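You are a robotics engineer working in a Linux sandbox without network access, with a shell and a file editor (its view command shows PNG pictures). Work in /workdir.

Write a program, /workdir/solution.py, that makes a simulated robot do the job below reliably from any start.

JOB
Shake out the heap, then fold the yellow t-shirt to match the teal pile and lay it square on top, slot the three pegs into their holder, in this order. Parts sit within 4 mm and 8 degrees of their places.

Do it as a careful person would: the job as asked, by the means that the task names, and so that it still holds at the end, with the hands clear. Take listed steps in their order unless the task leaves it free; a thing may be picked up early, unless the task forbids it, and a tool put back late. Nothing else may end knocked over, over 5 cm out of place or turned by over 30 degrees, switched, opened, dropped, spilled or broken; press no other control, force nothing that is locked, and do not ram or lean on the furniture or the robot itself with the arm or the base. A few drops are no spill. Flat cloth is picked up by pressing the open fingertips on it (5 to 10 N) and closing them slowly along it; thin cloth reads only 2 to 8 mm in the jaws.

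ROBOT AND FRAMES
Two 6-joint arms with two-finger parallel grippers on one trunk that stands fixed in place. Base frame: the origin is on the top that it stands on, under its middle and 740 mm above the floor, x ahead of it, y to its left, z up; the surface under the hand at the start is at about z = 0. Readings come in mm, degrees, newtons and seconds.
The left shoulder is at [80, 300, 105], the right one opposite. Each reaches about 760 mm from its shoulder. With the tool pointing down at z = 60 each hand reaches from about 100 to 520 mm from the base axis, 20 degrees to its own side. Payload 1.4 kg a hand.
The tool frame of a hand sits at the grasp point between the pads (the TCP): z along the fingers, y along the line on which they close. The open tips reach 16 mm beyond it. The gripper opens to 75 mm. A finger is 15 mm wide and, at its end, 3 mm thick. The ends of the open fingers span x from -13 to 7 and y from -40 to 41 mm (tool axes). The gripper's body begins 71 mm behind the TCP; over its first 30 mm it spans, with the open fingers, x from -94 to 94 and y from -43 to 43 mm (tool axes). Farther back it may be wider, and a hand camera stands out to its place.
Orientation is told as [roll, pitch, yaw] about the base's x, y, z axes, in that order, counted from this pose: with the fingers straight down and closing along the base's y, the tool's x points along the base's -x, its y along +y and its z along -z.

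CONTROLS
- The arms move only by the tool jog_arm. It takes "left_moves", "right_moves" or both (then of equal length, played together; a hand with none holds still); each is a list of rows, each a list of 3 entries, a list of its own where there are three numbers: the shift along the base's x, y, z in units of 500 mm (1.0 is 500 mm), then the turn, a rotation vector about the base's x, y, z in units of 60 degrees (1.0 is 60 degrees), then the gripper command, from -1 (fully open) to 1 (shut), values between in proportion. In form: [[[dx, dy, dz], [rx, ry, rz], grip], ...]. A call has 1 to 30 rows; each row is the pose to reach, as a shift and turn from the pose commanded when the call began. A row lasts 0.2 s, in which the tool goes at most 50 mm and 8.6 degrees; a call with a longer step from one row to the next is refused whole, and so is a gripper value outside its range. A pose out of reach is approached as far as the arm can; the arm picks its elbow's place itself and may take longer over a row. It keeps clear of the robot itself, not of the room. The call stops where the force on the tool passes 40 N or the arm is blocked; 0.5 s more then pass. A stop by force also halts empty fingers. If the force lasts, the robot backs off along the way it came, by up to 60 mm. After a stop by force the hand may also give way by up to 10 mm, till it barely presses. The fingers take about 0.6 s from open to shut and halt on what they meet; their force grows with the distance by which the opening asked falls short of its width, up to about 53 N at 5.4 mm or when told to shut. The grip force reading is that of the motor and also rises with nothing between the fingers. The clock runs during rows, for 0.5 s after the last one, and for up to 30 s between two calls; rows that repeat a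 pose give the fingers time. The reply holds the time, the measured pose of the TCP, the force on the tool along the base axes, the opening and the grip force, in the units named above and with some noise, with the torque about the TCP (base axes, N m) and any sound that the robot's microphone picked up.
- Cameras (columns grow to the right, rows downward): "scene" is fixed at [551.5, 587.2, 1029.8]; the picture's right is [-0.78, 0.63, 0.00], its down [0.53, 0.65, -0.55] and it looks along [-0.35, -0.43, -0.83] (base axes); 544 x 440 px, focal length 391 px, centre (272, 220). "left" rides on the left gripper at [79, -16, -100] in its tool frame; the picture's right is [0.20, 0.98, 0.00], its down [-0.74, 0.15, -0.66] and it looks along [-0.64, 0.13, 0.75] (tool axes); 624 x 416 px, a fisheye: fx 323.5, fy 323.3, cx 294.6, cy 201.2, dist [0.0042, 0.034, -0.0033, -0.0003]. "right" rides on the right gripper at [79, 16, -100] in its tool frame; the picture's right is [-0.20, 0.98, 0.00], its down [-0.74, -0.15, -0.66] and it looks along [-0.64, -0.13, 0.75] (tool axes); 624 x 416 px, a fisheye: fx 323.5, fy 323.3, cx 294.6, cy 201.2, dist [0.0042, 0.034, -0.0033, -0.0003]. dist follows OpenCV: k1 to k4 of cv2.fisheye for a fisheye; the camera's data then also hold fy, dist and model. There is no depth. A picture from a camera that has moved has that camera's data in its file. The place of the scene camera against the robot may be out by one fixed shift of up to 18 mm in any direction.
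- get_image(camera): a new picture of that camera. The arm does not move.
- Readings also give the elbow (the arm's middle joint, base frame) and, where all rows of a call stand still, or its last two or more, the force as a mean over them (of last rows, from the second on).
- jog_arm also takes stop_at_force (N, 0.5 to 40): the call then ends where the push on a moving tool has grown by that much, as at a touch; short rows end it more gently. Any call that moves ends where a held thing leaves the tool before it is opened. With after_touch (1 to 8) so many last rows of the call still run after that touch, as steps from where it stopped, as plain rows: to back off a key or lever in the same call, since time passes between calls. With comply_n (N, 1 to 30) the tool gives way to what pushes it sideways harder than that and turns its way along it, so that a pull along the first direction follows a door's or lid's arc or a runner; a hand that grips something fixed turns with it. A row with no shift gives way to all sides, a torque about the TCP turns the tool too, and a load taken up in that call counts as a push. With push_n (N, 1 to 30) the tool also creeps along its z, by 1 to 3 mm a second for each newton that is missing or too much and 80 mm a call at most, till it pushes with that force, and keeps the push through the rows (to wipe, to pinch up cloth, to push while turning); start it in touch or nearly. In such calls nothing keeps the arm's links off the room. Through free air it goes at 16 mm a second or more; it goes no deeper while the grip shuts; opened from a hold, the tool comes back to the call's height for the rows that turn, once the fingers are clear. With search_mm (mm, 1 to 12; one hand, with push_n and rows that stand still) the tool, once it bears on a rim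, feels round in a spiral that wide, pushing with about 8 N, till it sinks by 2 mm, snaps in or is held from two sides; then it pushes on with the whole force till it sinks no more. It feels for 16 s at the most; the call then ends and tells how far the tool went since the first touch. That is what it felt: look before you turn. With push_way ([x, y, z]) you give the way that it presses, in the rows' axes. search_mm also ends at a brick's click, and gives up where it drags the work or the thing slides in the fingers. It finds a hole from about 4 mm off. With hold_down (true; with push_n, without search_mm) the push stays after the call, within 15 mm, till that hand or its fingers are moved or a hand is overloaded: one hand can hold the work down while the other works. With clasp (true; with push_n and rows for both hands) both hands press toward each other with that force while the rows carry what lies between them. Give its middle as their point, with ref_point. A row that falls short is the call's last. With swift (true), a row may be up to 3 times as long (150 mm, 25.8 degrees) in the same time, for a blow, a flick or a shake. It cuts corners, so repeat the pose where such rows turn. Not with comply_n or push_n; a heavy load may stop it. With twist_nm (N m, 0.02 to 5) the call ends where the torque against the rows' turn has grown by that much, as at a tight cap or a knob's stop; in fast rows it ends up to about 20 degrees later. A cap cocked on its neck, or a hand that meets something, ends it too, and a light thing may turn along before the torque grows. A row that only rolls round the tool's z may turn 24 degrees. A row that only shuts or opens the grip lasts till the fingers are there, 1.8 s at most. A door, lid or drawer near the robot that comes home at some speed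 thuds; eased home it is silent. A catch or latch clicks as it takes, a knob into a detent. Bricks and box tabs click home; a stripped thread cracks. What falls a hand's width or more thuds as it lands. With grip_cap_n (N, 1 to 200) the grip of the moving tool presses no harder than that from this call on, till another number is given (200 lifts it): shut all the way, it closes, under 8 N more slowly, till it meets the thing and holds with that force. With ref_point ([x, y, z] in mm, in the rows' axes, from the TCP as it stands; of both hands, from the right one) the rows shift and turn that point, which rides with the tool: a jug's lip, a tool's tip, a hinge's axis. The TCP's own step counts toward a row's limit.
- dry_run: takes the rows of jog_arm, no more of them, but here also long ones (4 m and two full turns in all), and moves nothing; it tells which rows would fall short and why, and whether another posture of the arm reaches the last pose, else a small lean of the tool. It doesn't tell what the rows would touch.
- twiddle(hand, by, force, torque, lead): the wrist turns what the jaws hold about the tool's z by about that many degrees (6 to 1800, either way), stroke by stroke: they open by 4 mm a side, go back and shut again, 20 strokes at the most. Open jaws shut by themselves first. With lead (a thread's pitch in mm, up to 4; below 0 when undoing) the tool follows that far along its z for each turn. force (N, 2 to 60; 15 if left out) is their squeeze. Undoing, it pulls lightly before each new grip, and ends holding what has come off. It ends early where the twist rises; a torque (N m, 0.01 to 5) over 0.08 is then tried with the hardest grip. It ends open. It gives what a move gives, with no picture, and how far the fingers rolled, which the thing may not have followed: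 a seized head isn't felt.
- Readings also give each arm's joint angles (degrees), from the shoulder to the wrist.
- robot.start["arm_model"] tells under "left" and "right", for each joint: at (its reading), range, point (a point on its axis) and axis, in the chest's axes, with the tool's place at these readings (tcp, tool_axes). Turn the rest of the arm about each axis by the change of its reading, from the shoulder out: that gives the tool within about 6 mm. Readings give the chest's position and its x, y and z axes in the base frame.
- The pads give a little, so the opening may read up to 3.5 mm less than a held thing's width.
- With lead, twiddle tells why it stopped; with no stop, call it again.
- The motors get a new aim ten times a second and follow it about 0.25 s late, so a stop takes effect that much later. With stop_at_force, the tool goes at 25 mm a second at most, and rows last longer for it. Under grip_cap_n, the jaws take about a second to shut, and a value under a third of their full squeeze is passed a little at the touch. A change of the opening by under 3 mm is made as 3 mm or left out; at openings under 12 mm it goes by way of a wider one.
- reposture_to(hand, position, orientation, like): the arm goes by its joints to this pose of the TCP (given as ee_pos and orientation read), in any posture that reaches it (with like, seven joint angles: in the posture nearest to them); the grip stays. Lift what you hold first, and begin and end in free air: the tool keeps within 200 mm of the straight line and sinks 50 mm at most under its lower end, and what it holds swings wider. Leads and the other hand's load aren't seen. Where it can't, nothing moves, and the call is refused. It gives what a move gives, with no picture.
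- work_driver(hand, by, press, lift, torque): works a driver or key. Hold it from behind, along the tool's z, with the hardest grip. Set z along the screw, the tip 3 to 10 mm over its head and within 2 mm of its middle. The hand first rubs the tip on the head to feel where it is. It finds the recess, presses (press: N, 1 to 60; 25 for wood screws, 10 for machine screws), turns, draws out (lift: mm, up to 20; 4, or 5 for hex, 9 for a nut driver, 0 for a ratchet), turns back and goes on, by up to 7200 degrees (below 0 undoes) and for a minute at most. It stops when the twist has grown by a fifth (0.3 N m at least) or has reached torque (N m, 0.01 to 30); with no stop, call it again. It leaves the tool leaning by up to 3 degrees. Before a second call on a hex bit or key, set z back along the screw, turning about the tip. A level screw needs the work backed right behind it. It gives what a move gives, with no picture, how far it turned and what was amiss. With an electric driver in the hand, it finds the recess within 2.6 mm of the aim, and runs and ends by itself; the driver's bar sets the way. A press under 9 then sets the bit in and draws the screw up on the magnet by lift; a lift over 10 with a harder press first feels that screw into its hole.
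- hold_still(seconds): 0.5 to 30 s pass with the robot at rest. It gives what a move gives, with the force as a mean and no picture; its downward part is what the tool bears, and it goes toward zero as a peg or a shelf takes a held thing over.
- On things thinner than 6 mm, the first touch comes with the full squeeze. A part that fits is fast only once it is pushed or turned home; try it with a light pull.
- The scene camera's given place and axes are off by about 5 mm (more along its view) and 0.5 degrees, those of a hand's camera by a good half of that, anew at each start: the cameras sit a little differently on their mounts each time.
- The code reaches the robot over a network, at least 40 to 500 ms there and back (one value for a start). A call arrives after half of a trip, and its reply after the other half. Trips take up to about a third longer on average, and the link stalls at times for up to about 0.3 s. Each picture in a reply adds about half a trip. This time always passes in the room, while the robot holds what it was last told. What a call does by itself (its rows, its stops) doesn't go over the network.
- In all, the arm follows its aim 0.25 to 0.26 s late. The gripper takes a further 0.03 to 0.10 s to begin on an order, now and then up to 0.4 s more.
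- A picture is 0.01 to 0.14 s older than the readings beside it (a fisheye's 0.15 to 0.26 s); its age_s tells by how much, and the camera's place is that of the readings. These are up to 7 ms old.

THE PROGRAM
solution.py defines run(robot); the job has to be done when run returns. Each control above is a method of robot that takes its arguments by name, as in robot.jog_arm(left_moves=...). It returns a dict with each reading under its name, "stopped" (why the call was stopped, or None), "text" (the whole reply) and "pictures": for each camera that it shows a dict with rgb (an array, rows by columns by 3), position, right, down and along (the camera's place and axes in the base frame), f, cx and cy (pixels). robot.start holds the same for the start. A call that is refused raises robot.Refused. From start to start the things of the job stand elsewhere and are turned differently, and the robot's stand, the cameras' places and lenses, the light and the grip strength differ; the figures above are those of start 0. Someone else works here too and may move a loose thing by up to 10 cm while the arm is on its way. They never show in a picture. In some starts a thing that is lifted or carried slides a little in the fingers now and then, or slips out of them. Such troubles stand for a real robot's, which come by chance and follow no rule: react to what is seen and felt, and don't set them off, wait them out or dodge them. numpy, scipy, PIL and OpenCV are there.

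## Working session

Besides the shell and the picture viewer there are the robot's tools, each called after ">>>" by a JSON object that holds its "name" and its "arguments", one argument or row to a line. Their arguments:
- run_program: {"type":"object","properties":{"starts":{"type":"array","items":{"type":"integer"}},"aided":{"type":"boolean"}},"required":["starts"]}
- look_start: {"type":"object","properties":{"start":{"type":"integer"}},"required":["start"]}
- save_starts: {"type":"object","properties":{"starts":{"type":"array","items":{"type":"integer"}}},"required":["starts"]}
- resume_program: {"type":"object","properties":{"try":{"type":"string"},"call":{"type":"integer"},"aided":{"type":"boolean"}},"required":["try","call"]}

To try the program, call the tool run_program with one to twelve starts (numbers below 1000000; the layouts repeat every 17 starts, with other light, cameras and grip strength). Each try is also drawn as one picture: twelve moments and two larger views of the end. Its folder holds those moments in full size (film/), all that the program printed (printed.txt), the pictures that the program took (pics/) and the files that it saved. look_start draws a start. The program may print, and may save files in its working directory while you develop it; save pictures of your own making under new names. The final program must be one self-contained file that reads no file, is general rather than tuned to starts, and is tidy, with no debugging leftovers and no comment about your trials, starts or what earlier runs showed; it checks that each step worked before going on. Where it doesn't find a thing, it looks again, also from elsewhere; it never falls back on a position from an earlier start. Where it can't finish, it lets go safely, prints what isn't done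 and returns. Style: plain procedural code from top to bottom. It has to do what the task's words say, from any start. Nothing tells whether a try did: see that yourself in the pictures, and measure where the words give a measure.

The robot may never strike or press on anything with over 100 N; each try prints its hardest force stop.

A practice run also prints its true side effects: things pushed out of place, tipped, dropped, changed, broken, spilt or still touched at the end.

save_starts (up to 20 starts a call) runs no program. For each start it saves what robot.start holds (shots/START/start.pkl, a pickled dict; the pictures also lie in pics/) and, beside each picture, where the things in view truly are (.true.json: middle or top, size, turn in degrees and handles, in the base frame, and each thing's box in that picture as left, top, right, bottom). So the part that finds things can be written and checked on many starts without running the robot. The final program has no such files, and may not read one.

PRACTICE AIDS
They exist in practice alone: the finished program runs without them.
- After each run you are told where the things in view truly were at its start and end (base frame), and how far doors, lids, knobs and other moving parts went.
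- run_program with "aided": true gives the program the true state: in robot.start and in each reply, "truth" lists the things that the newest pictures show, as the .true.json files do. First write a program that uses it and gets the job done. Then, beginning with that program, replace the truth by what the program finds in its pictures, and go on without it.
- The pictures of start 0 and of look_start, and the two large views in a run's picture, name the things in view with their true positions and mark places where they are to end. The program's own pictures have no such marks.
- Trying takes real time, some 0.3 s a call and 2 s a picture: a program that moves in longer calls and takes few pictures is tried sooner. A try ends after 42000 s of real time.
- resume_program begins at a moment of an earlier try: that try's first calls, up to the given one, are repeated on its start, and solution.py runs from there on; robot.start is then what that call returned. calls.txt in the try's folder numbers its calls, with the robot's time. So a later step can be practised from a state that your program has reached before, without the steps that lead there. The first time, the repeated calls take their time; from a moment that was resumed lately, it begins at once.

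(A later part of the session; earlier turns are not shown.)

```bash
cd /workdir; cat src/a_arm.py
```

```text
import re
from itertools import product

import cv2
import numpy as np
from scipy.ndimage import map_coordinates
from scipy.optimize import least_squares
from scipy.spatial.transform import Rotation as Rot

HANDS = ("left", "right")
SIDE = {"left": 1, "right": -1}
OTHER = {"left": "right", "right": "left"}
BASE = {"left": np.array([60.0, 300.0]), "right": np.array([60.0, -300.0])}
TOOL_DOWN = np.diag([-1.0, 1.0, -1.0])
TIP = np.array([-3.0, 0.0, 16.0])  # middle of the fingertips, in the tool frame
WRIST_TO_TIP = TIP + [43.5, 0, 166.5]
UP = np.array([0.0, 0.0, 1.0])
AHEAD = np.array([1.0, 0.0])
JOINT_RANGE = np.array([[-140, -84, 28, -83, -83, -113], [140, 114, 168, 83, 83, 113]])
# Balls that stand for the left arm (the right one mirrors y): link, centre in the link's frame, radius.
BALLS = np.array([
    [0, 0, 0, 137, 50], [0, 0, -10, 262, 58], [1, 0, -5, 70, 39], [1, 0, -5, 125, 25], [1, 0, -7, 180, 24],
    [1, -5, -19, 265, 22], [2, 0, -25, 49, 20], [2, -78, 0, 79, 30], [2, -35, 0, 79, 25], [3, 7, -13, 36, 20],
    [4, 8, 0, -83, 30], [4, -82, -38, -92, 14], [4, -88, 35, -92, 12], [4, 81, -23, -135, 14],
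    [4, 70, 26, -98, 10], [4, -45, 0, -100, 25], [4, 3, 0, -10, 14]])
RADII = BALLS[:, 4]
ALONG_EDGE = (1, 0.12, 0.12)  # cloth bends freely about the fingertips' edge, the tool's x
SAME_SLOPE = ((0.15, 1, 0.15), (0.15, 1, 0.15), (0.15, 13, 0.15))  # the jaws close as steeply as asked
SAME_FACING = ((0.2, 0.1, 0.1), (0.5, 8, 0.5), (0.2, 0.1, 0.1))  # what hangs from the jaws keeps facing the robot
# Usual errors and their spread: of the six joints and the hand's droop (degrees), then of a camera's mount
# (shifts in mm, turns in degrees).
ARM_ERRORS = np.array([[0, 0.2, 0.3, 0.9, 0, 0, 1.3, 0, 0, 0, 0, 0, 0],
                       [1.3, 0.5, 0.6, 1.8, 1.7, 2, 0.3, 1.5, 1.5, 1.5, 0.3, 0.3, 0.3]])
SCENE_ERRORS = np.array([[0, 0, 0, 0, 0, 0], [10, 10, 10, 0.4, 0.4, 0.5]])
ERRORS = {"left": ARM_ERRORS, "right": ARM_ERRORS, "scene": SCENE_ERRORS}

state = {}  # the robot, its newest readings and their errors, the openings asked of the jaws and what they pinch


class Setback(Exception):
    """A step did not work out."""


# ---------------------------------------------------------------- geometry

def unit(v):
    v = np.asarray(v, float)
    return v / (np.linalg.norm(v) + 1e-12)


def at(p, z):
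    return np.array([p[0], p[1], z], float)


def left_of(d):
    return np.array([-d[1], d[0]])


def angle(d):
    return np.degrees(np.arctan2(d[1], d[0]))


def heading(degrees):
    return np.array([np.cos(np.radians(degrees)), np.sin(np.radians(degrees))])


def turn(axis, degrees):
    """Rotations about one axis."""
    return Rot.from_rotvec(np.multiply.outer(np.radians(degrees), unit(axis))).as_matrix()


def tilt(lean):
    """Turn that leans the fingertips along `lean`, by its length in degrees."""
    return turn([lean[1], -lean[0], 0], np.hypot(*lean))


def tool(yaw, lean=(0, 0)):
    return tilt(lean) @ turn(UP, yaw) @ TOOL_DOWN


def axes_from(x, z):
    """Tool axes with this x, and z as near to the given one as that allows."""
    x = unit(x)
    z = unit(z - x * (x @ z))
    return np.column_stack([x, np.cross(z, x), z])


def turn_by(degrees):
    """The rotation with this rotation vector."""
    return cv2.Rodrigues(np.radians(degrees))[0]


def turn_between(Ra, Rb):
    return np.degrees(Rot.from_matrix(Rb @ Ra.T).as_rotvec())


def between(a, b, t):
    """The pose a share t of the way from a to b. A pose is (place of the fingertips, tool axes as columns)."""
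    return a[0] + (b[0] - a[0]) * t, turn_by(turn_between(a[1], b[1]) * t) @ a[1]


# ---------------------------------------------------------------- arm model

def joints(hand, p, R):
    """Joint angles for a pose or a stack of poses. Beyond reach the elbow bends backward."""
    wrist = p - R @ WRIST_TO_TIP - at(BASE[hand], 105)
    swing = np.arctan2(wrist[..., 1], wrist[..., 0])
    cos, sin = np.cos(swing)[..., None], np.sin(swing)[..., None]
    out, left, up = cos * R[..., 0, :] + sin * R[..., 1, :], cos * R[..., 1, :] - sin * R[..., 0, :], R[..., 2, :]
    pitch = np.arctan2(out[..., 2], up[..., 2]) % (2 * np.pi)
    r = np.hypot(wrist[..., 0], wrist[..., 1]) - 20 - 73.9 * np.sin(pitch)
    h = wrist[..., 2] - 73.9 * np.cos(pitch)
    c = (r * r + h * h - 264 ** 2 - 252.2 ** 2) / (2 * 264 * 252.2)
    bend = np.arccos(np.clip(c, -1, 1)) - np.maximum(0, c - 1)
    shoulder = np.arctan2(r, h) - np.arctan2(252.2 * np.sin(bend), 264 + 252.2 * np.cos(bend))
    elbow = bend + np.radians(13.77)
    x = out * np.cos(pitch)[..., None] - up * np.sin(pitch)[..., None]
    return np.degrees(np.stack([swing, shoulder, elbow, pitch - shoulder - elbow,
                                np.arcsin(np.clip(left[..., 2], -1, 1)), np.arctan2(-x[..., 1], x[..., 0])], -1))


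def frames(hand, q):
    """Origins and axes of the links for a stack of joint angles; the last one is the tool's pose."""
    x, y, z = np.eye(3)
    swing = turn(z, q[:, 0])
    upper, fore, wrist = [swing @ turn(y, a) for a in (q[:, 1], q[:, 1:3].sum(1) - 13.77, q[:, 1:4].sum(1))]
    neck = wrist @ turn(x, -q[:, 4])
    axes = [upper, fore, wrist, neck, neck @ turn(z, q[:, 5])]
    steps = [at(BASE[hand], 105) + 20 * swing @ x, 264 * upper @ z, 252.2 * fore @ z, 73.9 * wrist @ z,
             axes[4] @ WRIST_TO_TIP]
    return np.cumsum(steps, 0), np.array(axes)


def twists(hand, p, R, point):
    """How a point on the hand shifts and turns for one degree of each joint, and of the hand's droop."""
    origins, axes = [part[:, 0] for part in frames(hand, joints(hand, p, R)[None])]
    lines = np.array([UP, *[axes[0][:, 1]] * 3, -axes[2][:, 0], R[:, 2], np.cross(UP, R[:, 2])])
    pivots = np.array([at(BASE[hand], 0), *origins[[0, 1, 2, 3, 3, 2]]])
    return np.hstack([np.radians(np.cross(lines, point - pivots)), lines])


def trued(hand, p, R, sign=1):
    """The true pose for a read one, or with a sign of -1 the other way round."""
    twist = sign * state["errors"][hand][:7] @ twists(hand, p, R, p)
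    return p + twist[:3], turn_by(twist[3:]) @ R


def balls(hand, q):
    """Centres of the arm's balls, for each row of joint angles."""
    origins, axes = frames(hand, np.atleast_2d(q))
    link = BALLS[:, 0]
    return np.swapaxes(origins[link], 0, 1) + np.einsum("bnij,bj->nbi", axes[link], BALLS[:, 1:4] * [1, SIDE[hand], 1])


def gap(a, b):
    """Least distance between two arms, given by their balls."""
    return (np.linalg.norm(a[:, :, None] - b[:, None], axis=-1) - RADII[:, None] - RADII).min((1, 2))


def strain(hand, q, other, floor):
    """By how much postures break the joints' ranges or come too near the arm's own axis, the table,
    the trunk or the other arm."""
    own = balls(hand, q)
    shoulder, elbow, pitch = np.radians([q[:, 1], q[:, 1:3].sum(1) - 13.77, q[:, 1:4].sum(1)])
    excess = [
        (12 - 264 * np.sin(shoulder) - 252.2 * np.sin(elbow) - 73.9 * np.sin(pitch)) / 4,
        np.maximum(JOINT_RANGE[0] - q, q - JOINT_RANGE[1]).max(1),
        np.minimum(q[:, 2] - 123, q[:, 2] + 0.35 * q[:, 3] - 146),
        (50 - q[:, 2]) / 12,
        (floor + 6 + RADII - own[..., 2])[:, :-1].max(1),
        (58 + RADII - np.linalg.norm(own[..., :2], axis=-1)).max(1),
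        (105 + RADII - np.linalg.norm(own - at(BASE[OTHER[hand]], 50), axis=-1)).max(1),
        np.zeros(len(q)) if other is None else (40 - gap(own, other)) / 2]
    return (np.maximum(0, excess) ** 2).sum(0)


def plan(wishes, care=1, floor=0, before=None):
    """Tool axes, as near to each hand's wish as the arms can take them.

    A wish is (places, axes). `care` weighs the errors of the axes' components (base axes by tool axes);
    `before` holds the poses just before, to whose joint angles the new ones keep close.
    """
    dice = np.random.default_rng(0)
    best = {h: (before or wishes)[h][1] for h in wishes}
    arms = {h: None if h in wishes else balls(h, joints(h, *pose(h))) for h in HANDS}
    total = {}
    for spread in (30, 22, 15, 10, 6, 3, 1.5):
        for h, (places, wish) in wishes.items():
            turns = Rot.from_rotvec(dice.normal(0, spread, (120 if before else 500, 3)), degrees=True).as_matrix()
            R = np.concatenate([[best[h], wish], turns @ best[h]])
            cost = ((R - wish) ** 2 * care).sum((1, 2))
            for p in np.atleast_2d(places):
                q = joints(h, p, R)
                cost += strain(h, q, arms[OTHER[h]], floor) / 30 + (np.maximum(0, abs(q[:, 4]) - 55) / 50) ** 2
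            if before:
                cost += (((q - joints(h, *before[h])) / 55) ** 4).sum(1)
            best[h], arms[h], total[h] = R[cost.argmin()], balls(h, q[cost.argmin()]), cost.min()
    return best, sum(total.values())


def planned(stations, care, floor=0):
    """Stations (dicts of the hands' wished poses), cut short and given axes that the arms can take."""
    done = [{h: pose(h) for h in stations[0]}]
    for a, b in zip(done[:1] + list(stations), stations):
        count = 1 + int(max(max(np.linalg.norm(b[h][0] - a[h][0]) / 70,
                                np.linalg.norm(turn_between(a[h][1], b[h][1])) / 25) for h in b))
        for t in np.linspace(0, 1, count + 1)[1:]:
            wishes = {h: between(a[h], b[h], t) for h in b}
            axes, cost = plan(wishes, care, floor, done[-1])
            done.append({h: (wishes[h][0], axes[h]) for h in b})
            trace(done[-1], wishes, cost)  #dbg
    return done[1:]


# ---------------------------------------------------------------- moving

def reading(hand, name):
    return state["readings"][hand + "_" + name]


def read_pose(hand):
    R = Rot.from_euler("xyz", reading(hand, "orientation"), degrees=True).as_matrix() @ TOOL_DOWN
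    return np.array(reading(hand, "ee_pos"), float) + R @ TIP, R


def pose(hand):
    return trued(hand, *read_pose(hand))


def rows_between(a, b, step, degrees):
    """How many rows of at most this step and turn lie between two stations (dicts of the hands' poses)."""
    return max(max(np.linalg.norm(b[h][0] - b[h][1] @ TIP - a[h][0] + a[h][1] @ TIP) / step,
                   np.linalg.norm(turn_between(a[h][1], b[h][1])) / degrees) for h in a)


def play(rows, **options):
    """Play each hand's rows of (place, axes, opening); tells why they were stopped, if they were.

    A row that an arm cannot take ends a call. The next call then leads on to the row behind it.
    """
    origin, pace = {h: pose(h) for h in rows}, 3 if options.get("swift") else 1
    while all(rows.values()):
        lead = int(rows_between(origin, {h: own[0] for h, own in rows.items()}, 47 * pace, 8 * pace))
        call = {h: [*[(*between(origin[h], own[0], (k + 1) / (lead + 1)), own[0][2]) for k in range(lead)], *own][:30]
                for h, own in rows.items()}
        moves = {}
        for hand, own in call.items():
            p0, R0 = trued(hand, *origin[hand], -1)
            moves[hand + "_moves"] = []
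            for place, axes, opening in own:
                p, R = trued(hand, place, axes, -1)
                moves[hand + "_moves"].append([((p - R @ TIP - p0 + R0 @ TIP) / 500).tolist(),
                                               (turn_between(R0, R) / 60).tolist(),
                                               float(np.clip(1 - opening / 37.5, -1, 1))])
                state["opening"][hand] = opening
        reply = state["readings"] = state["robot"].jog_arm(**moves, **options)
        note(call)  #dbg
        if reply["stopped"]:
            return reply["stopped"]
        short = re.search(r"out of reach.*?row (\d+)", reply["text"])
        origin = {h: pose(h) if short else call[h][-1][:2] for h in rows}
        rows = {h: own[max(1, (int(short[1]) if short else 30) - lead):] for h, own in rows.items()}
    return None


def go(*stations, step=44, opening=None, wait=0, rest=0, **options):
    """Straight moves through stations (dicts of the hands' poses), in rows of at most `step` mm,
    with `wait` rows at the first station and `rest` rows at the last."""
    path = [{h: pose(h) for h in stations[0]}, *stations]
    degrees = 20 if options.get("swift") else 7.5
    total = np.cumsum([0] + [1e-6 + rows_between(a, b, step, degrees) for a, b in zip(path, path[1:])])
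    marks = np.interp(np.linspace(0, total[-1], int(total[-1]) + 2)[1:], total, np.arange(len(path)))
    rows = {h: [] for h in path[0]}
    for mark in sorted([*marks, *[1] * wait, *[marks[-1]] * rest]):
        i = min(int(mark), len(path) - 2)
        for h, own in rows.items():
            own.append((*between(path[i][h], path[i + 1][h], mark - i),
                        state["opening"][h] if opening is None else opening))
    return play(rows, **options)


def shifted(hands, shift):
    """The hands' poses, moved by one shift."""
    return {h: (pose(h)[0] + shift, pose(h)[1]) for h in hands}


def fly(goals, above=120, opening=None):
    """Quick moves of empty hands by their joints at a safe height, one after the other where they would meet."""
    ends = [{h: pose(h) for h in goals}, goals]
    if max(np.linalg.norm((goals[h][0] - pose(h)[0])[:2]) + np.linalg.norm(turn_between(goals[h][1], pose(h)[1]))
           for h in goals) < 50:
        return go(goals, opening=opening, rest=1)
    raised = []
    for end in ends:
        wishes = {h: (at(p, max(p[2], above)), R) for h, (p, R) in end.items()}
        axes = plan(wishes, floor=above - 40)[0]
        raised.append({h: (wishes[h][0], axes[h]) for h in goals})
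    first, last = [{h: joints(h, *end.get(h, pose(h))) for h in HANDS} for end in raised]
    t = np.linspace(0, 1, 25)
    routes = []
    for share, lead in ((1, "left"), (0.7, "left"), (0.7, "right"), (0.5, "left"), (0.5, "right")):
        q = {h: first[h] + np.outer(np.clip((t if h == lead else t - 1 + share) / share, 0, 1), last[h] - first[h])
             for h in HANDS}
        routes.append((sum(strain(h, q[h], balls(OTHER[h], q[OTHER[h]]), 0).max() for h in goals) - 40 * share, q))
    log('  fly', [round(r[0]) for r in routes])  #dbg
    tools = {h: [part[-1] for part in frames(h, q)] for h, q in min(routes, key=lambda r: r[0])[1].items()}
    middle = [{h: (at(tools[h][0][i], max(tools[h][0][i][2], above)), tools[h][1][i]) for h in goals}
              for i in range(len(t))]
    return go(*middle, goals, step=100, opening=opening, rest=1, swift=True)


def park(centre=(340, 0), radius=260, hands=HANDS):
    """Put the arms where they hide least of a patch of the table from the scene camera."""
    eye = np.array(state["robot"].start["pictures"]["scene"]["position"], float)
    spots = np.array([at(centre + r * radius * heading(a), 0) for r in (0.5, 1) for a in range(0, 360, 15)])
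    sight = (eye - spots) / np.linalg.norm(eye - spots, axis=1)[:, None]
    goals = {}
    for hand in hands:
        options = []
        for swing, r in product((70, 100, 130), (250, 380)):
            out = heading(SIDE[hand] * swing)
            goal = at(BASE[hand] + r * out, 150), tool(angle(out), out * 12)
            miss = np.linalg.norm(np.cross(balls(hand, joints(hand, *goal))[0, :, None] - spots, sight), axis=-1)
            options.append(((miss < np.maximum(RADII, 45)[:, None] + 25).any(0).sum() + swing / 100 + r / 1000, goal))
        goals[hand] = min(options, key=lambda o: o[0])[1]
    fly(goals, above=140)
```

```bash
cd /workdir; cat src/b_see.py
```

```text
# ---------------------------------------------------------------- seeing

def look(camera):
    """A new picture, with the camera's pose corrected for the errors known so far."""
    reply = state["robot"].get_image(camera=camera)
    picture = reply["pictures"][camera]
    eye, effects = np.array(picture["position"], float), np.eye(6)
    if camera in HANDS:
        p, R = read_pose(camera)
        effects = np.vstack([twists(camera, p, R, eye), np.kron(np.eye(2), R.T)])
    twist = state["errors"][camera] @ effects
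    axes = {name: turn_by(twist[3:]) @ picture[name] for name in ("right", "down", "along")}
    picture = dict(picture, position=eye + twist[:3], effects=effects, **axes)
    keep(camera, reply, picture)  #dbg
    return picture


def project(picture, points):
    axes = np.array([picture["right"], picture["down"], picture["along"]], float)
    q = (points - picture["position"]) @ axes.T
    if "dist" in picture:
        r = np.hypot(q[..., 0], q[..., 1]) + 1e-9
        theta = np.arctan2(r, q[..., 2])
        scale = theta * np.polyval(list(picture["dist"])[::-1] + [1], theta ** 2) / r
    else:
        scale = 1 / np.maximum(q[..., 2], 1)
    return (picture["cx"] + picture["f"] * q[..., 0] * scale,
            picture["cy"] + picture.get("fy", picture["f"]) * q[..., 1] * scale)


def grid(centre, half, step, along=AHEAD):
    """Places on the table, row by row along `along`; `half` is the half length and half width."""
    s, t = np.meshgrid(*[np.arange(-v, v + step / 2, step) for v in np.broadcast_to(half, 2)], indexing="ij")
    return np.asarray(centre[:2], float) + s[..., None] * along + t[..., None] * left_of(along)


def sample(picture, points):
    """The picture's colours at a grid of points; black where it does not show them."""
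    u, v = project(picture, points)
    smooth = cv2.GaussianBlur(np.asarray(picture["rgb"], np.float32), (0, 0), 0.6)
    return cv2.remap(smooth, u.astype(np.float32), v.astype(np.float32), cv2.INTER_LINEAR)


def top_view(picture, places, z):
    return sample(picture, np.dstack([places, np.full(places.shape[:2], float(z))]))


def disc(pixels):
    return cv2.getStructuringElement(cv2.MORPH_ELLIPSE, (int(pixels) | 1, int(pixels) | 1))


def morph(mask, operation, pixels):
    return cv2.morphologyEx(mask.astype(np.uint8), operation, disc(pixels)) > 0


def yellowness(view):
    r, g, b = view[..., 0], view[..., 1], view[..., 2]
    return np.where(r > g - 12, (g - b - 0.7 * (r - g)) / (g + 60), 0)


def yellow(view, step):
    """Yellow cloth, with the narrow highlights on it that the camera shows as white."""
    cloth = yellowness(view) > 0.11
    white = (view[..., :2].min(-1) > 246) & ~cloth
    narrow = white & ~morph(morph(white, cv2.MORPH_OPEN, 24 / step), cv2.MORPH_DILATE, 16 / step)
    return cloth | (narrow & morph(cloth, cv2.MORPH_DILATE, 20 / step))


def teal(view, step):
    r, g, b = view[..., 0], view[..., 1], view[..., 2]
    return (g - r > 0.13 * (g + 40)) & (b - r > 0.72 * (g - r))


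def pieces(mask, places, weight=1.0):
    """The places of each connected part of a mask, holes included; the weightiest comes first."""
    step = np.linalg.norm(places[0, 1] - places[0, 0])
    mask, weight, found = morph(mask, cv2.MORPH_OPEN, 4 / step), np.broadcast_to(weight, mask.shape), []
    for outline in cv2.findContours(mask.astype(np.uint8), cv2.RETR_EXTERNAL, cv2.CHAIN_APPROX_NONE)[0]:
        if cv2.contourArea(outline) * step ** 2 > 120:
            found.append(cv2.drawContours(np.zeros(mask.shape, np.uint8), [outline], -1, 1, -1) > 0)
    return [places[inside] for inside in sorted(found, key=lambda inside: -weight[inside].sum())]


def patches(picture, colour, centre, half, step, heights):
    """Points of the table under each thing of a colour that fills these heights; the largest comes first."""
    places = grid(centre, half, step)
    views = [top_view(picture, places, z) for z in heights]
    weight = np.clip(yellowness(views[0]) - 0.15, 0.001, 0.1) if colour is yellow else 1.0
    return pieces(np.all([colour(view, step) for view in views], 0), places, weight)


def in_view(picture, hand, places, z):
    """Which places a hand's picture shows, clear of its own fingers."""
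    p, R = pose(hand)
    free = np.zeros(np.shape(picture["rgb"]), np.float32)
    free[2:-90, 2:-2] = 1
    for side in (1, -1):
        corners = [(x, side * (reading(hand, "grip_width") / 2 + y), depth) for depth, width, thickness in
                   ((2, 10, 5), (-35, 15, 12), (-75, 22, 28)) for x in (-width, width) for y in (-4, thickness)]
        pixels = np.column_stack(project(picture, p + np.array(corners) @ R.T)).astype(np.int32)
        cv2.fillConvexPoly(free, cv2.convexHull(pixels), (0, 0, 0))
    return top_view(dict(picture, rgb=free), places, z)[..., 0] > 0.99


def raster(points, centre, half, step, along=AHEAD):
    """Which cells of a grid hold points."""
    mask = np.zeros(grid(centre, half, step).shape[:2], bool)
    cells = np.int32(np.floor(((points - centre[:2]) @ np.column_stack([along, left_of(along)]) + half) / step + 0.51))
    cells = cells[((cells >= 0) & (cells < mask.shape)).all(1)]
    mask[cells[:, 0], cells[:, 1]] = True
    return mask


def offset(picture, hand, colour, heights, outline, p, guess):
    """By how much a hand's picture shows a known outline shifted around p, and how well the two agree then."""
    step, half, reach = 2.5, 100, 45
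    places = grid(p + guess, half, step)
    seen = np.all([colour(top_view(picture, places, z), step) for z in heights], 0)
    weight = np.exp(-((places - p - guess) ** 2).sum(-1) / 2 / 55 ** 2)
    weight *= np.all([in_view(picture, hand, places, z) for z in heights], 0)
    known = raster(outline, p, half + reach, step)
    agreed = cv2.matchTemplate(np.float32(2 * known - 1), np.float32((2 * seen - 1) * weight), cv2.TM_CCORR)
    agreed /= weight.sum() + 1
    shifts = -grid((0, 0), reach, step)
    best = np.unravel_index((agreed - (shifts ** 2).sum(-1) / 150 ** 2).argmax(), agreed.shape)
    return guess + shifts[best], agreed[best] * ((seen * weight).sum() > 0.015 * weight.sum())


def footprint(*search):
    return (patches(*search) + [np.zeros((0, 2))])[0]


def nearby(points, p, radius):
    return points[np.linalg.norm(points - p[:2], axis=1) < radius]


def tip_of(points, out):
    reach = points @ out
    return points[reach > reach.max() - 3].mean(0)


def corner_of(points, side, end):
    """Where a thing's side and end meet; `side` and `end` point outward, at right angles."""
    p = tip_of(points, unit(side + end))
    for _ in range(2):
        back, inward = (p - points) @ end, (p - points) @ side
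        along_side = points[(back > 12) & (back < 36)]
        along_end = points[(inward > 6) & (inward < 32)]
        if min(len(along_side), len(along_end)) < 10:
            break
        p = side * np.percentile(along_side @ side, 99) + end * np.percentile(along_end @ end, 99)
    return p


def farthest_pair(points):
    hull = cv2.convexHull(points.astype(np.float32))[:, 0].astype(float)
    apart = np.linalg.norm(hull[:, None] - hull, axis=-1)
    return hull[list(np.unravel_index(apart.argmax(), apart.shape))]


def box_of(points, toward=AHEAD):
    """Middle, axis (the one nearest to `toward`), length and width of the tightest box."""
    centre, _, degrees = cv2.minAreaRect(points.astype(np.float32))
    axis = max((heading(degrees + k) for k in (0, 90, 180, 270)), key=lambda d: d @ toward)
    return np.array(centre), axis, np.ptp(points @ axis), np.ptp(points @ left_of(axis))


def see_shirt(thick=6):
    """The shirt's footprint in the scene camera, with the arms out of the way."""
    park()
    points = footprint(look("scene"), yellow, (350, 60), (300, 560), 2, (thick / 2,))
    if len(points) < 2000:
        raise Setback("the yellow shirt is not in sight")
    return points


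def camera_mount(hand):
    """Where the hand's camera sits, and its line of sight over the fingertips, in the tool frame."""
    picture, (p, R) = state["readings"]["pictures"][hand], read_pose(hand)
    return R.T @ (picture["position"] - p), R.T @ unit(picture["along"] - 0.15 * np.array(picture["down"]))


def look_down(hand, target, height, roll=0):
    """A picture from as nearly straight above `target` as the hand's camera gets, with the wrist rolled
    by about so many degrees."""
    mount, sight = state["mount"][hand]
    out = unit(target[:2] - BASE[hand])
    other = balls(OTHER[hand], joints(OTHER[hand], *pose(OTHER[hand])))
    options = []
    for back, aside in product(range(-80, 400, 40), (0, -60, 60)):
        eye = target + at(left_of(out) * aside - out * back, height)
        R = turn(target - eye, np.arange(0, 360, 10)) @ Rot.align_vectors([unit(target - eye)], [sight])[0].as_matrix()
        p = eye - R @ mount
        q = joints(hand, p, R)
        cost = np.hypot(back, aside) + 0.3 * abs(q[:, 5] - roll) + 10 * strain(hand, q, other, 60)
        options.append((cost.min(), p[cost.argmin()], R[cost.argmin()]))
    _, p, R = min(options, key=lambda o: o[0])
    fly({hand: (p, R)}, above=min(170, p[2]), opening=75)
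    go(shifted([hand], 0))
    return look(hand)


def sharpened(points, colour, z, rolls=(0,)):
    """A footprint from the scene camera, corrected wherever the right hand's camera sees it from above."""
    centre = box_of(points)[0]
    places, mask = grid(centre, 280, 2), raster(points, centre, 280, 2)
    near = morph(mask, cv2.MORPH_DILATE, 41)
    for roll in rolls:
        picture = look_down("right", at(centre, z), 330, roll)
        mask = np.where(in_view(picture, "right", places, z), colour(top_view(picture, places, z), 2) & near, mask)
    found = pieces(mask, places)
    if not found or len(found[0]) < 0.6 * len(points):
        raise Setback("the cloth is not where it was seen")
    return found[0]


def neckline(picture, hand, centre, half, opening, z):
    """How clearly a hand's picture shows the front collar's arc, open toward `opening`, and where."""
    places = grid(centre, np.add(half, 70), 1, opening)
    view = top_view(picture, places, z)
    cloth = morph(yellow(view, 1) & in_view(picture, hand, places, z), cv2.MORPH_ERODE, 9)
    shade = np.log(view[..., 1] + view[..., 2] + 20)
    s, t = np.mgrid[-12:13, -12:13]
    scores = []
    for depth in (42, 54, 66):
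        lines = []
        for u in np.linspace(-0.9, 0.9, 11):
            normal = unit([1, -2 * u * depth / 55])
            across, along = (s * normal[0] + t * normal[1]) / 1.3, (s * normal[1] - t * normal[0]) / 4.5
            kernel = (across ** 2 - 1) * np.exp(-(across ** 2 + along ** 2) / 2)
            dark = cv2.dilate(cv2.filter2D(shade, -1, kernel - kernel.mean()) * cloth, disc(7))
            lines.append(np.roll(dark, (-round(depth * u * u), -round(55 * u)), (0, 1))[70:-70, 70:-70])
        scores.append(np.percentile(lines, 25, axis=0))
    score = np.max(scores, 0)
    return score.max(), places[70:-70, 70:-70][np.unravel_index(score.argmax(), score.shape)]




# ---------------------------------------------------------------- calibrating

EDGE_HEIGHT = 4  # of the outline of a flat shirt


def on_table(eye, sights):
    return eye + sights * (EDGE_HEIGHT - eye[2]) / sights[:, 2:]


def shirt_edge(picture, hand, centre):
    """Lines of sight to the shirt's outline in a hand's picture."""
    places = grid(centre, 330, 1.5)
    cloth = raster(footprint(picture, yellow, centre, 330, 1.5, (EDGE_HEIGHT,)), centre, 330, 1.5)
    edge = morph(cloth, cv2.MORPH_GRADIENT, 3) & morph(in_view(picture, hand, places, EDGE_HEIGHT), cv2.MORPH_ERODE, 9)
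    sights = np.column_stack([places[edge], np.full(edge.sum(), EDGE_HEIGHT)])[::9] - picture["position"]
    return sights[-sights[:, 2] > 0.5 * np.linalg.norm(sights, axis=1)]


def fit_errors(outline, eye, views):
    """Further errors of the arms and cameras with which the hands' views of the shirt's edge fall on its outline
    as the scene camera shows it from `eye`, and the median distance that is left."""
    centre = outline.mean(0)
    inside = np.uint8(raster(outline, centre, 400, 2))
    distance = cv2.distanceTransform(1 - inside, cv2.DIST_L2, 0) - cv2.distanceTransform(inside, cv2.DIST_L2, 0)
    distance = 2 * cv2.GaussianBlur(np.float64(distance - 0.5 * np.sign(distance)), (0, 0), 1.5)

    def errors_of(x):
        return {name: part * ERRORS[name][1] for name, part in zip(ERRORS, np.split(x[1:], [13, 26]))}

    def distances(x):
        errors, places = errors_of(x), []
        for hand, picture, sights in views:
            twist = errors[hand] @ picture["effects"]
            places.append(on_table(picture["position"] + twist[:3], sights @ turn_by(twist[3:]).T))
        seen = on_table(eye, (np.vstack(places) - eye - errors["scene"][:3]) @ turn_by(errors["scene"][3:]))
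        return map_coordinates(distance, (seen[:, :2] - centre + 400).T / 2, order=1, mode="nearest") - 3 * x[0]

    x = np.zeros(33)
    for limit in (40, 12, 5):
        x = least_squares(lambda x: np.append(limit * np.tanh(distances(x) / limit) / 7, x), x, max_nfev=15).x
    log('  calibrated', 'grow', (3 * x[0]).round(1), 'left', np.percentile(abs(distances(x)), [50, 80, 95]).round(1), len(distances(x)))  #dbg
    return errors_of(x), np.median(abs(distances(x)))


def calibrate(hem, along):
    """Find the errors of the arms and cameras from views of the flat shirt's corners in many postures."""
    state["errors"] = {name: usual for name, (usual, _) in ERRORS.items()}
    park()
    scene, views = look("scene"), []
    outline = footprint(scene, yellow, hem + along * 200, 400, 2, (EDGE_HEIGHT,))
    for hand in HANDS:
        for s, t, height, roll in V['views']:
            target = hem + along * s + left_of(along) * t * SIDE[hand]
            picture = look_down(hand, at(target, 0), height, roll * SIDE[hand])
            views.append((hand, picture, shirt_edge(picture, hand, hem + along * 200)))
        park()
    errors, left = fit_errors(outline, scene["position"], views)
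    if left > 4:
        raise Setback("the cameras do not agree on where the shirt lies")
    state["errors"] = {name: state["errors"][name] + errors[name] for name in errors}
    log('  errors', {k: v.round(1).tolist() for k, v in state['errors'].items()})  #dbg
```

```bash
cd /workdir; cat src/c_cloth.py
```

```text
# ---------------------------------------------------------------- holding cloth

HOVER = 55  # how far the hand stands back to look at what it is to pinch


def held(hand):
    return state["opening"][hand] == 0 and reading(hand, "grip_width") > 0.3


def spot(outline, p, inward, depth, camera=None, floor=0):
    """A place to pinch, `depth` mm in from the point p on the edge of the cloth that covers `outline`.

    `camera` is the side on which the hand's camera is to be, if it matters; `floor` is the height of what
    the cloth lies on.
    """
    return {"outline": outline, "seen": p, "inward": unit(inward), "depth": depth, "camera": camera, "floor": floor}


def edge_spot(outline, corner, side, end, back, depth, slant=0, camera=None):
    """On the edge that faces `side`, `back` mm from its corner with the edge that faces `end`;
    the pinch goes in by `slant` degrees askew, toward the diagonal."""
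    return spot(outline, corner - end * back, -heading(slant) @ [side, end], depth, camera)


def pinch_axes(spots, slope, before=None):
    """Tool axes for closing across each edge, with the inner fingertip raised by `slope` degrees."""
    options = []
    for turns in product((0, 180), repeat=len(spots)):
        wishes = {}
        for (h, s), extra in zip(spots.items(), turns):
            R = tool(angle(s["inward"]) + 90 + extra, s["inward"] * slope)
            if s["camera"] is None or R[:2, 0] @ s["camera"] > 0:
                wishes[h] = np.array([at(s["p"] - R[:2, 2] * HOVER / 2, HOVER), at(s["p"] - s["inward"] * 4, 8),
                                      at(s["p"] + s["inward"] * s["depth"], 3)]) + UP * s["floor"], R
        if len(wishes) == len(spots):
            options.append(plan(wishes, SAME_SLOPE, before=before))
    axes, cost = min(options, key=lambda o: o[1])
    trace({h: (at(s['p'], 3), axes[h]) for h, s in spots.items()}, None, cost)  #dbg
    return axes


def jaws(s, R):
    """The line from the outer to the inner fingertip for a pinch at this spot."""
    across = R[:, 1] * np.sign(R[:2, 1] @ s["inward"])
    return across * min(75, (s["depth"] + 14) / np.hypot(*across[:2]))


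def sag(R):
    """How much lower than their middle the fingertips' corners are as the tool pitches."""
    return 10 * abs(R[2, 0])


def over(spots, axes, height, back=0):
    """Poses with the lower fingertip this high over each spot."""
    poses = {}
    for h, s in spots.items():
        R, line = axes[h], jaws(s, axes[h])
        middle = s["p"] + s["inward"] * s["depth"] - line[:2] / 2 - R[:2, 2] * back
        poses[h] = at(middle, s["floor"] + height + abs(line[2]) / 2 + sag(R)), R
    return poses


def correct(hand, s, thick):
    """Find a spot in its hand's picture: first the outline around it, then the very edge."""
    picture, heights = look(hand), (s["floor"] + thick / 2,)
    shift, agreed = offset(picture, hand, yellow, heights, s["outline"], s["seen"], s["p"] - s["seen"])
    log('  refine', hand, s['seen'].round(), 'guess', (s['p'] - s['seen']).round(), 'shift', shift.round(), 'agreed', round(float(agreed), 2))  #dbg
    if agreed < 0.65:
        raise Setback("the cloth is not where it was seen")
    places = grid(s["seen"] + shift, (12, 6), 1, s["inward"])
    rows = yellow(top_view(picture, places, heights[0]), 1).mean(1) > 0.4
    if rows.any() and in_view(picture, hand, places[:rows.argmax() + 1], heights[0]).mean() > 0.7:
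        s["seen"] = s["seen"] + s["inward"] * (rows.argmax() - 12)
        log('    snap', rows.argmax() - 12)  #dbg
    s["p"], s["camera"] = s["seen"] + shift, pose(hand)[1][:2, 0]


def aim(spots, thick, slope, above):
    """Bring the open hands over the spots and correct these by the hands' cameras; gives the tool axes."""
    axes = pinch_axes(spots, slope)
    for _ in range(3):
        state["opening"].update({h: np.linalg.norm(jaws(s, axes[h])) for h, s in spots.items()})
        fly(over(spots, axes, HOVER, HOVER / 2), above)
        before = {h: s["p"] for h, s in spots.items()}
        for h, s in spots.items():
            correct(h, s, thick)
        moved = max(np.linalg.norm(s["p"] - before[h]) for h, s in spots.items())
        if moved > 5:
            axes = pinch_axes(spots, slope, {h: (at(s["p"], s["floor"]), axes[h]) for h, s in spots.items()})
        if moved < 30:
            break
    return axes


def pinch(spots, thick, slope, above, wait):
    """Set one fingertip inside each edge and sweep the edge against it with the other."""
    axes = aim(spots, thick, slope, above)
    go(over(spots, axes, thick + 16), over(spots, axes, 2), step=24)
    rows = {}
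    for h, s in spots.items():
        (p, R), line = pose(h), jaws(s, axes[h])
        closing = line * [1, 1, -np.sign(line[2])] / 2
        rows[h] = [(p + closing * (1 - share), R, state["opening"][h] * share)
                   for share in (*[1] * wait, 0.8, 0.6, 0.4, 0.2, 0, 0)]
    play(rows, push_n=7, push_way=[0, 0, -1])
    if V['pics']: [look(h) for h in spots]  #dbg
    state["grip"].update({h: dict(s, pose=pose(h)) for h, s in spots.items()})


def take(spots, thick=6, slope=6, above=110, least=0.8):
    """Pinch the cloth at these spots, deeper where a hand gets less than `least` mm of it."""
    spots = {h: dict(s, p=s["seen"]) for h, s in spots.items()}
    for attempt in range(3):
        pinch(spots, thick, slope, above, 4 + 3 * attempt)
        spots = {h: dict(s, depth=s["depth"] + 7) for h, s in spots.items()
                 if not (least if attempt < 2 else 0.3) < reading(h, "grip_width") < 14}
        if not spots:
            return
        log('MISS', list(spots))  #dbg
        let_go({h: -s["inward"] * 20 for h, s in spots.items()})
    raise Setback("the fingers do not get hold of the cloth")


def carry(stations, care=ALONG_EDGE, floor=0, **options):
    """Move with cloth in the hands and check that it is still there."""
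    route = planned(stations, care, floor)
    for _ in range(2):
        stopped = go(*route, **options)
        if not all(held(h) for h in route[0]):
            raise Setback("the cloth slipped from the fingers")
        if not stopped:
            return
        away = [sum(np.linalg.norm(p - pose(h)[0]) for h, (p, _) in station.items()) for station in route]
        route = route[np.argmin(away):]
    raise Setback("the arm was stopped: " + stopped)


def let_go(sweeps, gap=16):
    """Open the hands and brush the pinched edges flat, each along its sweep."""
    if V['pics']: [look(h) for h in sweeps]  #dbg
    raised = {h: (pose(h)[0] + UP * abs(pose(h)[1][2, 1]) * gap / 2, pose(h)[1]) for h in sweeps}
    route = planned([{h: (p + at(sweeps[h] * share, rise), R) for h, (p, R) in raised.items()}
                     for share, rise in ((1, 4), (1.3, 60))], 1)
    state["opening"].update({h: reading(h, "grip_width") + gap for h in sweeps})
    go(raised, *route, step=28, wait=3)


def draw_out(hand):
    """Lift the cloth that one hand holds, shake it loose and draw it out across the free table."""
    def over_table(share, z):
        return {hand: (np.array([330, 75 + SIDE[hand] * 220 * share, z]), tool(0))}

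    park(hands=[OTHER[hand]])
    go(*planned([{hand: (at(pose(hand)[0], 430), pose(hand)[1])}, over_table(0, 450)], 0.3))
    p, R = pose(hand)
    play({hand: [(p - UP * drop, R, 0) for drop in (0, 70, 0, 70, 0)]}, swift=True)
    go(*planned([over_table(*place) for place in ((-0.9, 430), (-0.5, 250), (0.4, 80), (1, 20))], 0.3))
    let_go({hand: np.array([0, SIDE[hand] * 20])}, 30)


def put_down():
    """Let go with both hands; cloth that is in the air is laid on the table first."""
    lifting = [h for h in HANDS if held(h) and pose(h)[0][2] > 45][-1:]
    others = [h for h in HANDS if h not in lifting and state["opening"][h] < 30]
    if others:
        let_go({h: np.zeros(2) for h in others}, 30)
    for hand in lifting:
        draw_out(hand)


def span():
    return np.linalg.norm(pose("left")[0] - pose("right")[0])


def midpoint():
    return (pose("left")[0] + pose("right")[0])[:2] / 2


def facing():
    """The heading at right angles to the line between the hands."""
    return angle(-left_of(pose("left")[0] - pose("right")[0]))


def tension():
    across = unit(pose("left")[0] - pose("right")[0])
    return (np.array(reading("right", "wrist_force")) - reading("left", "wrist_force")) @ across / 2


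def follow(hand, rotation, lean=(0, 0)):
    """Tool axes that keep the fingertips' edge along the pinched cloth, turned by `rotation` since the pinch,
    and lean as near to the given way as that allows."""
    grip = state["grip"][hand]
    edge = at(left_of(grip["inward"]), 0)
    return axes_from(rotation @ edge * np.sign(edge @ grip["pose"][1][:, 0]), tool(0, lean)[:, 2])


def leaning(hand):
    z = pose(hand)[1][:, 2]
    return unit(z[:2]) * np.degrees(np.arccos(-z[2]))


def pair(centre, z, yaw):
    """Both hands as far apart as they pinched, about a centre, and turned with the cloth to face `yaw`."""
    left, right = [state["grip"][h]["pose"][0] for h in HANDS]
    line, half = at(left_of(heading(yaw)), 0), np.linalg.norm(left - right) / 2 + 2
    swing = turn(UP, angle(line) - angle(left - right))
    return {h: (at(centre, z) + SIDE[h] * half * line, follow(h, swing)) for h in HANDS}


def fold(goals, out, rise, lean, brush, sweep=180):
    """Turn the held cloth over, like a page, and let go of it at each hand's goal; `out` points from the fold
    toward the hands. These roll with the cloth and end with their tips leaning toward it by `lean` degrees."""
    hinge = at(left_of(out), 0)
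    inward = {h: (turn(hinge, 180) @ at(state["grip"][h]["inward"], 0))[:2] for h in goals}
    stations = [{} for _ in range(10)]
    for h, goal in goals.items():
        start = pose(h)[0]
        height = rise * np.linalg.norm(goal - start) / 2 + V['lift']
        log('  fold', h, 'start', start.round(), 'goal', goal.round())  #dbg
        for station, t in zip(stations, np.linspace(0.1, 1, 10)):
            share = (1 - np.cos(np.pi * t)) / 2 * V['round'] + t * (1 - V['round'])
            station[h] = (start + (goal - start) * share + UP * height * np.sin(np.pi * t),
                          follow(h, turn(hinge, -sweep * t), leaning(h) * (1 - t) + inward[h] * lean * t))
    carry(stations, step=V['fstep'])
    let_go({h: -brush * inward[h] for h in goals})
```

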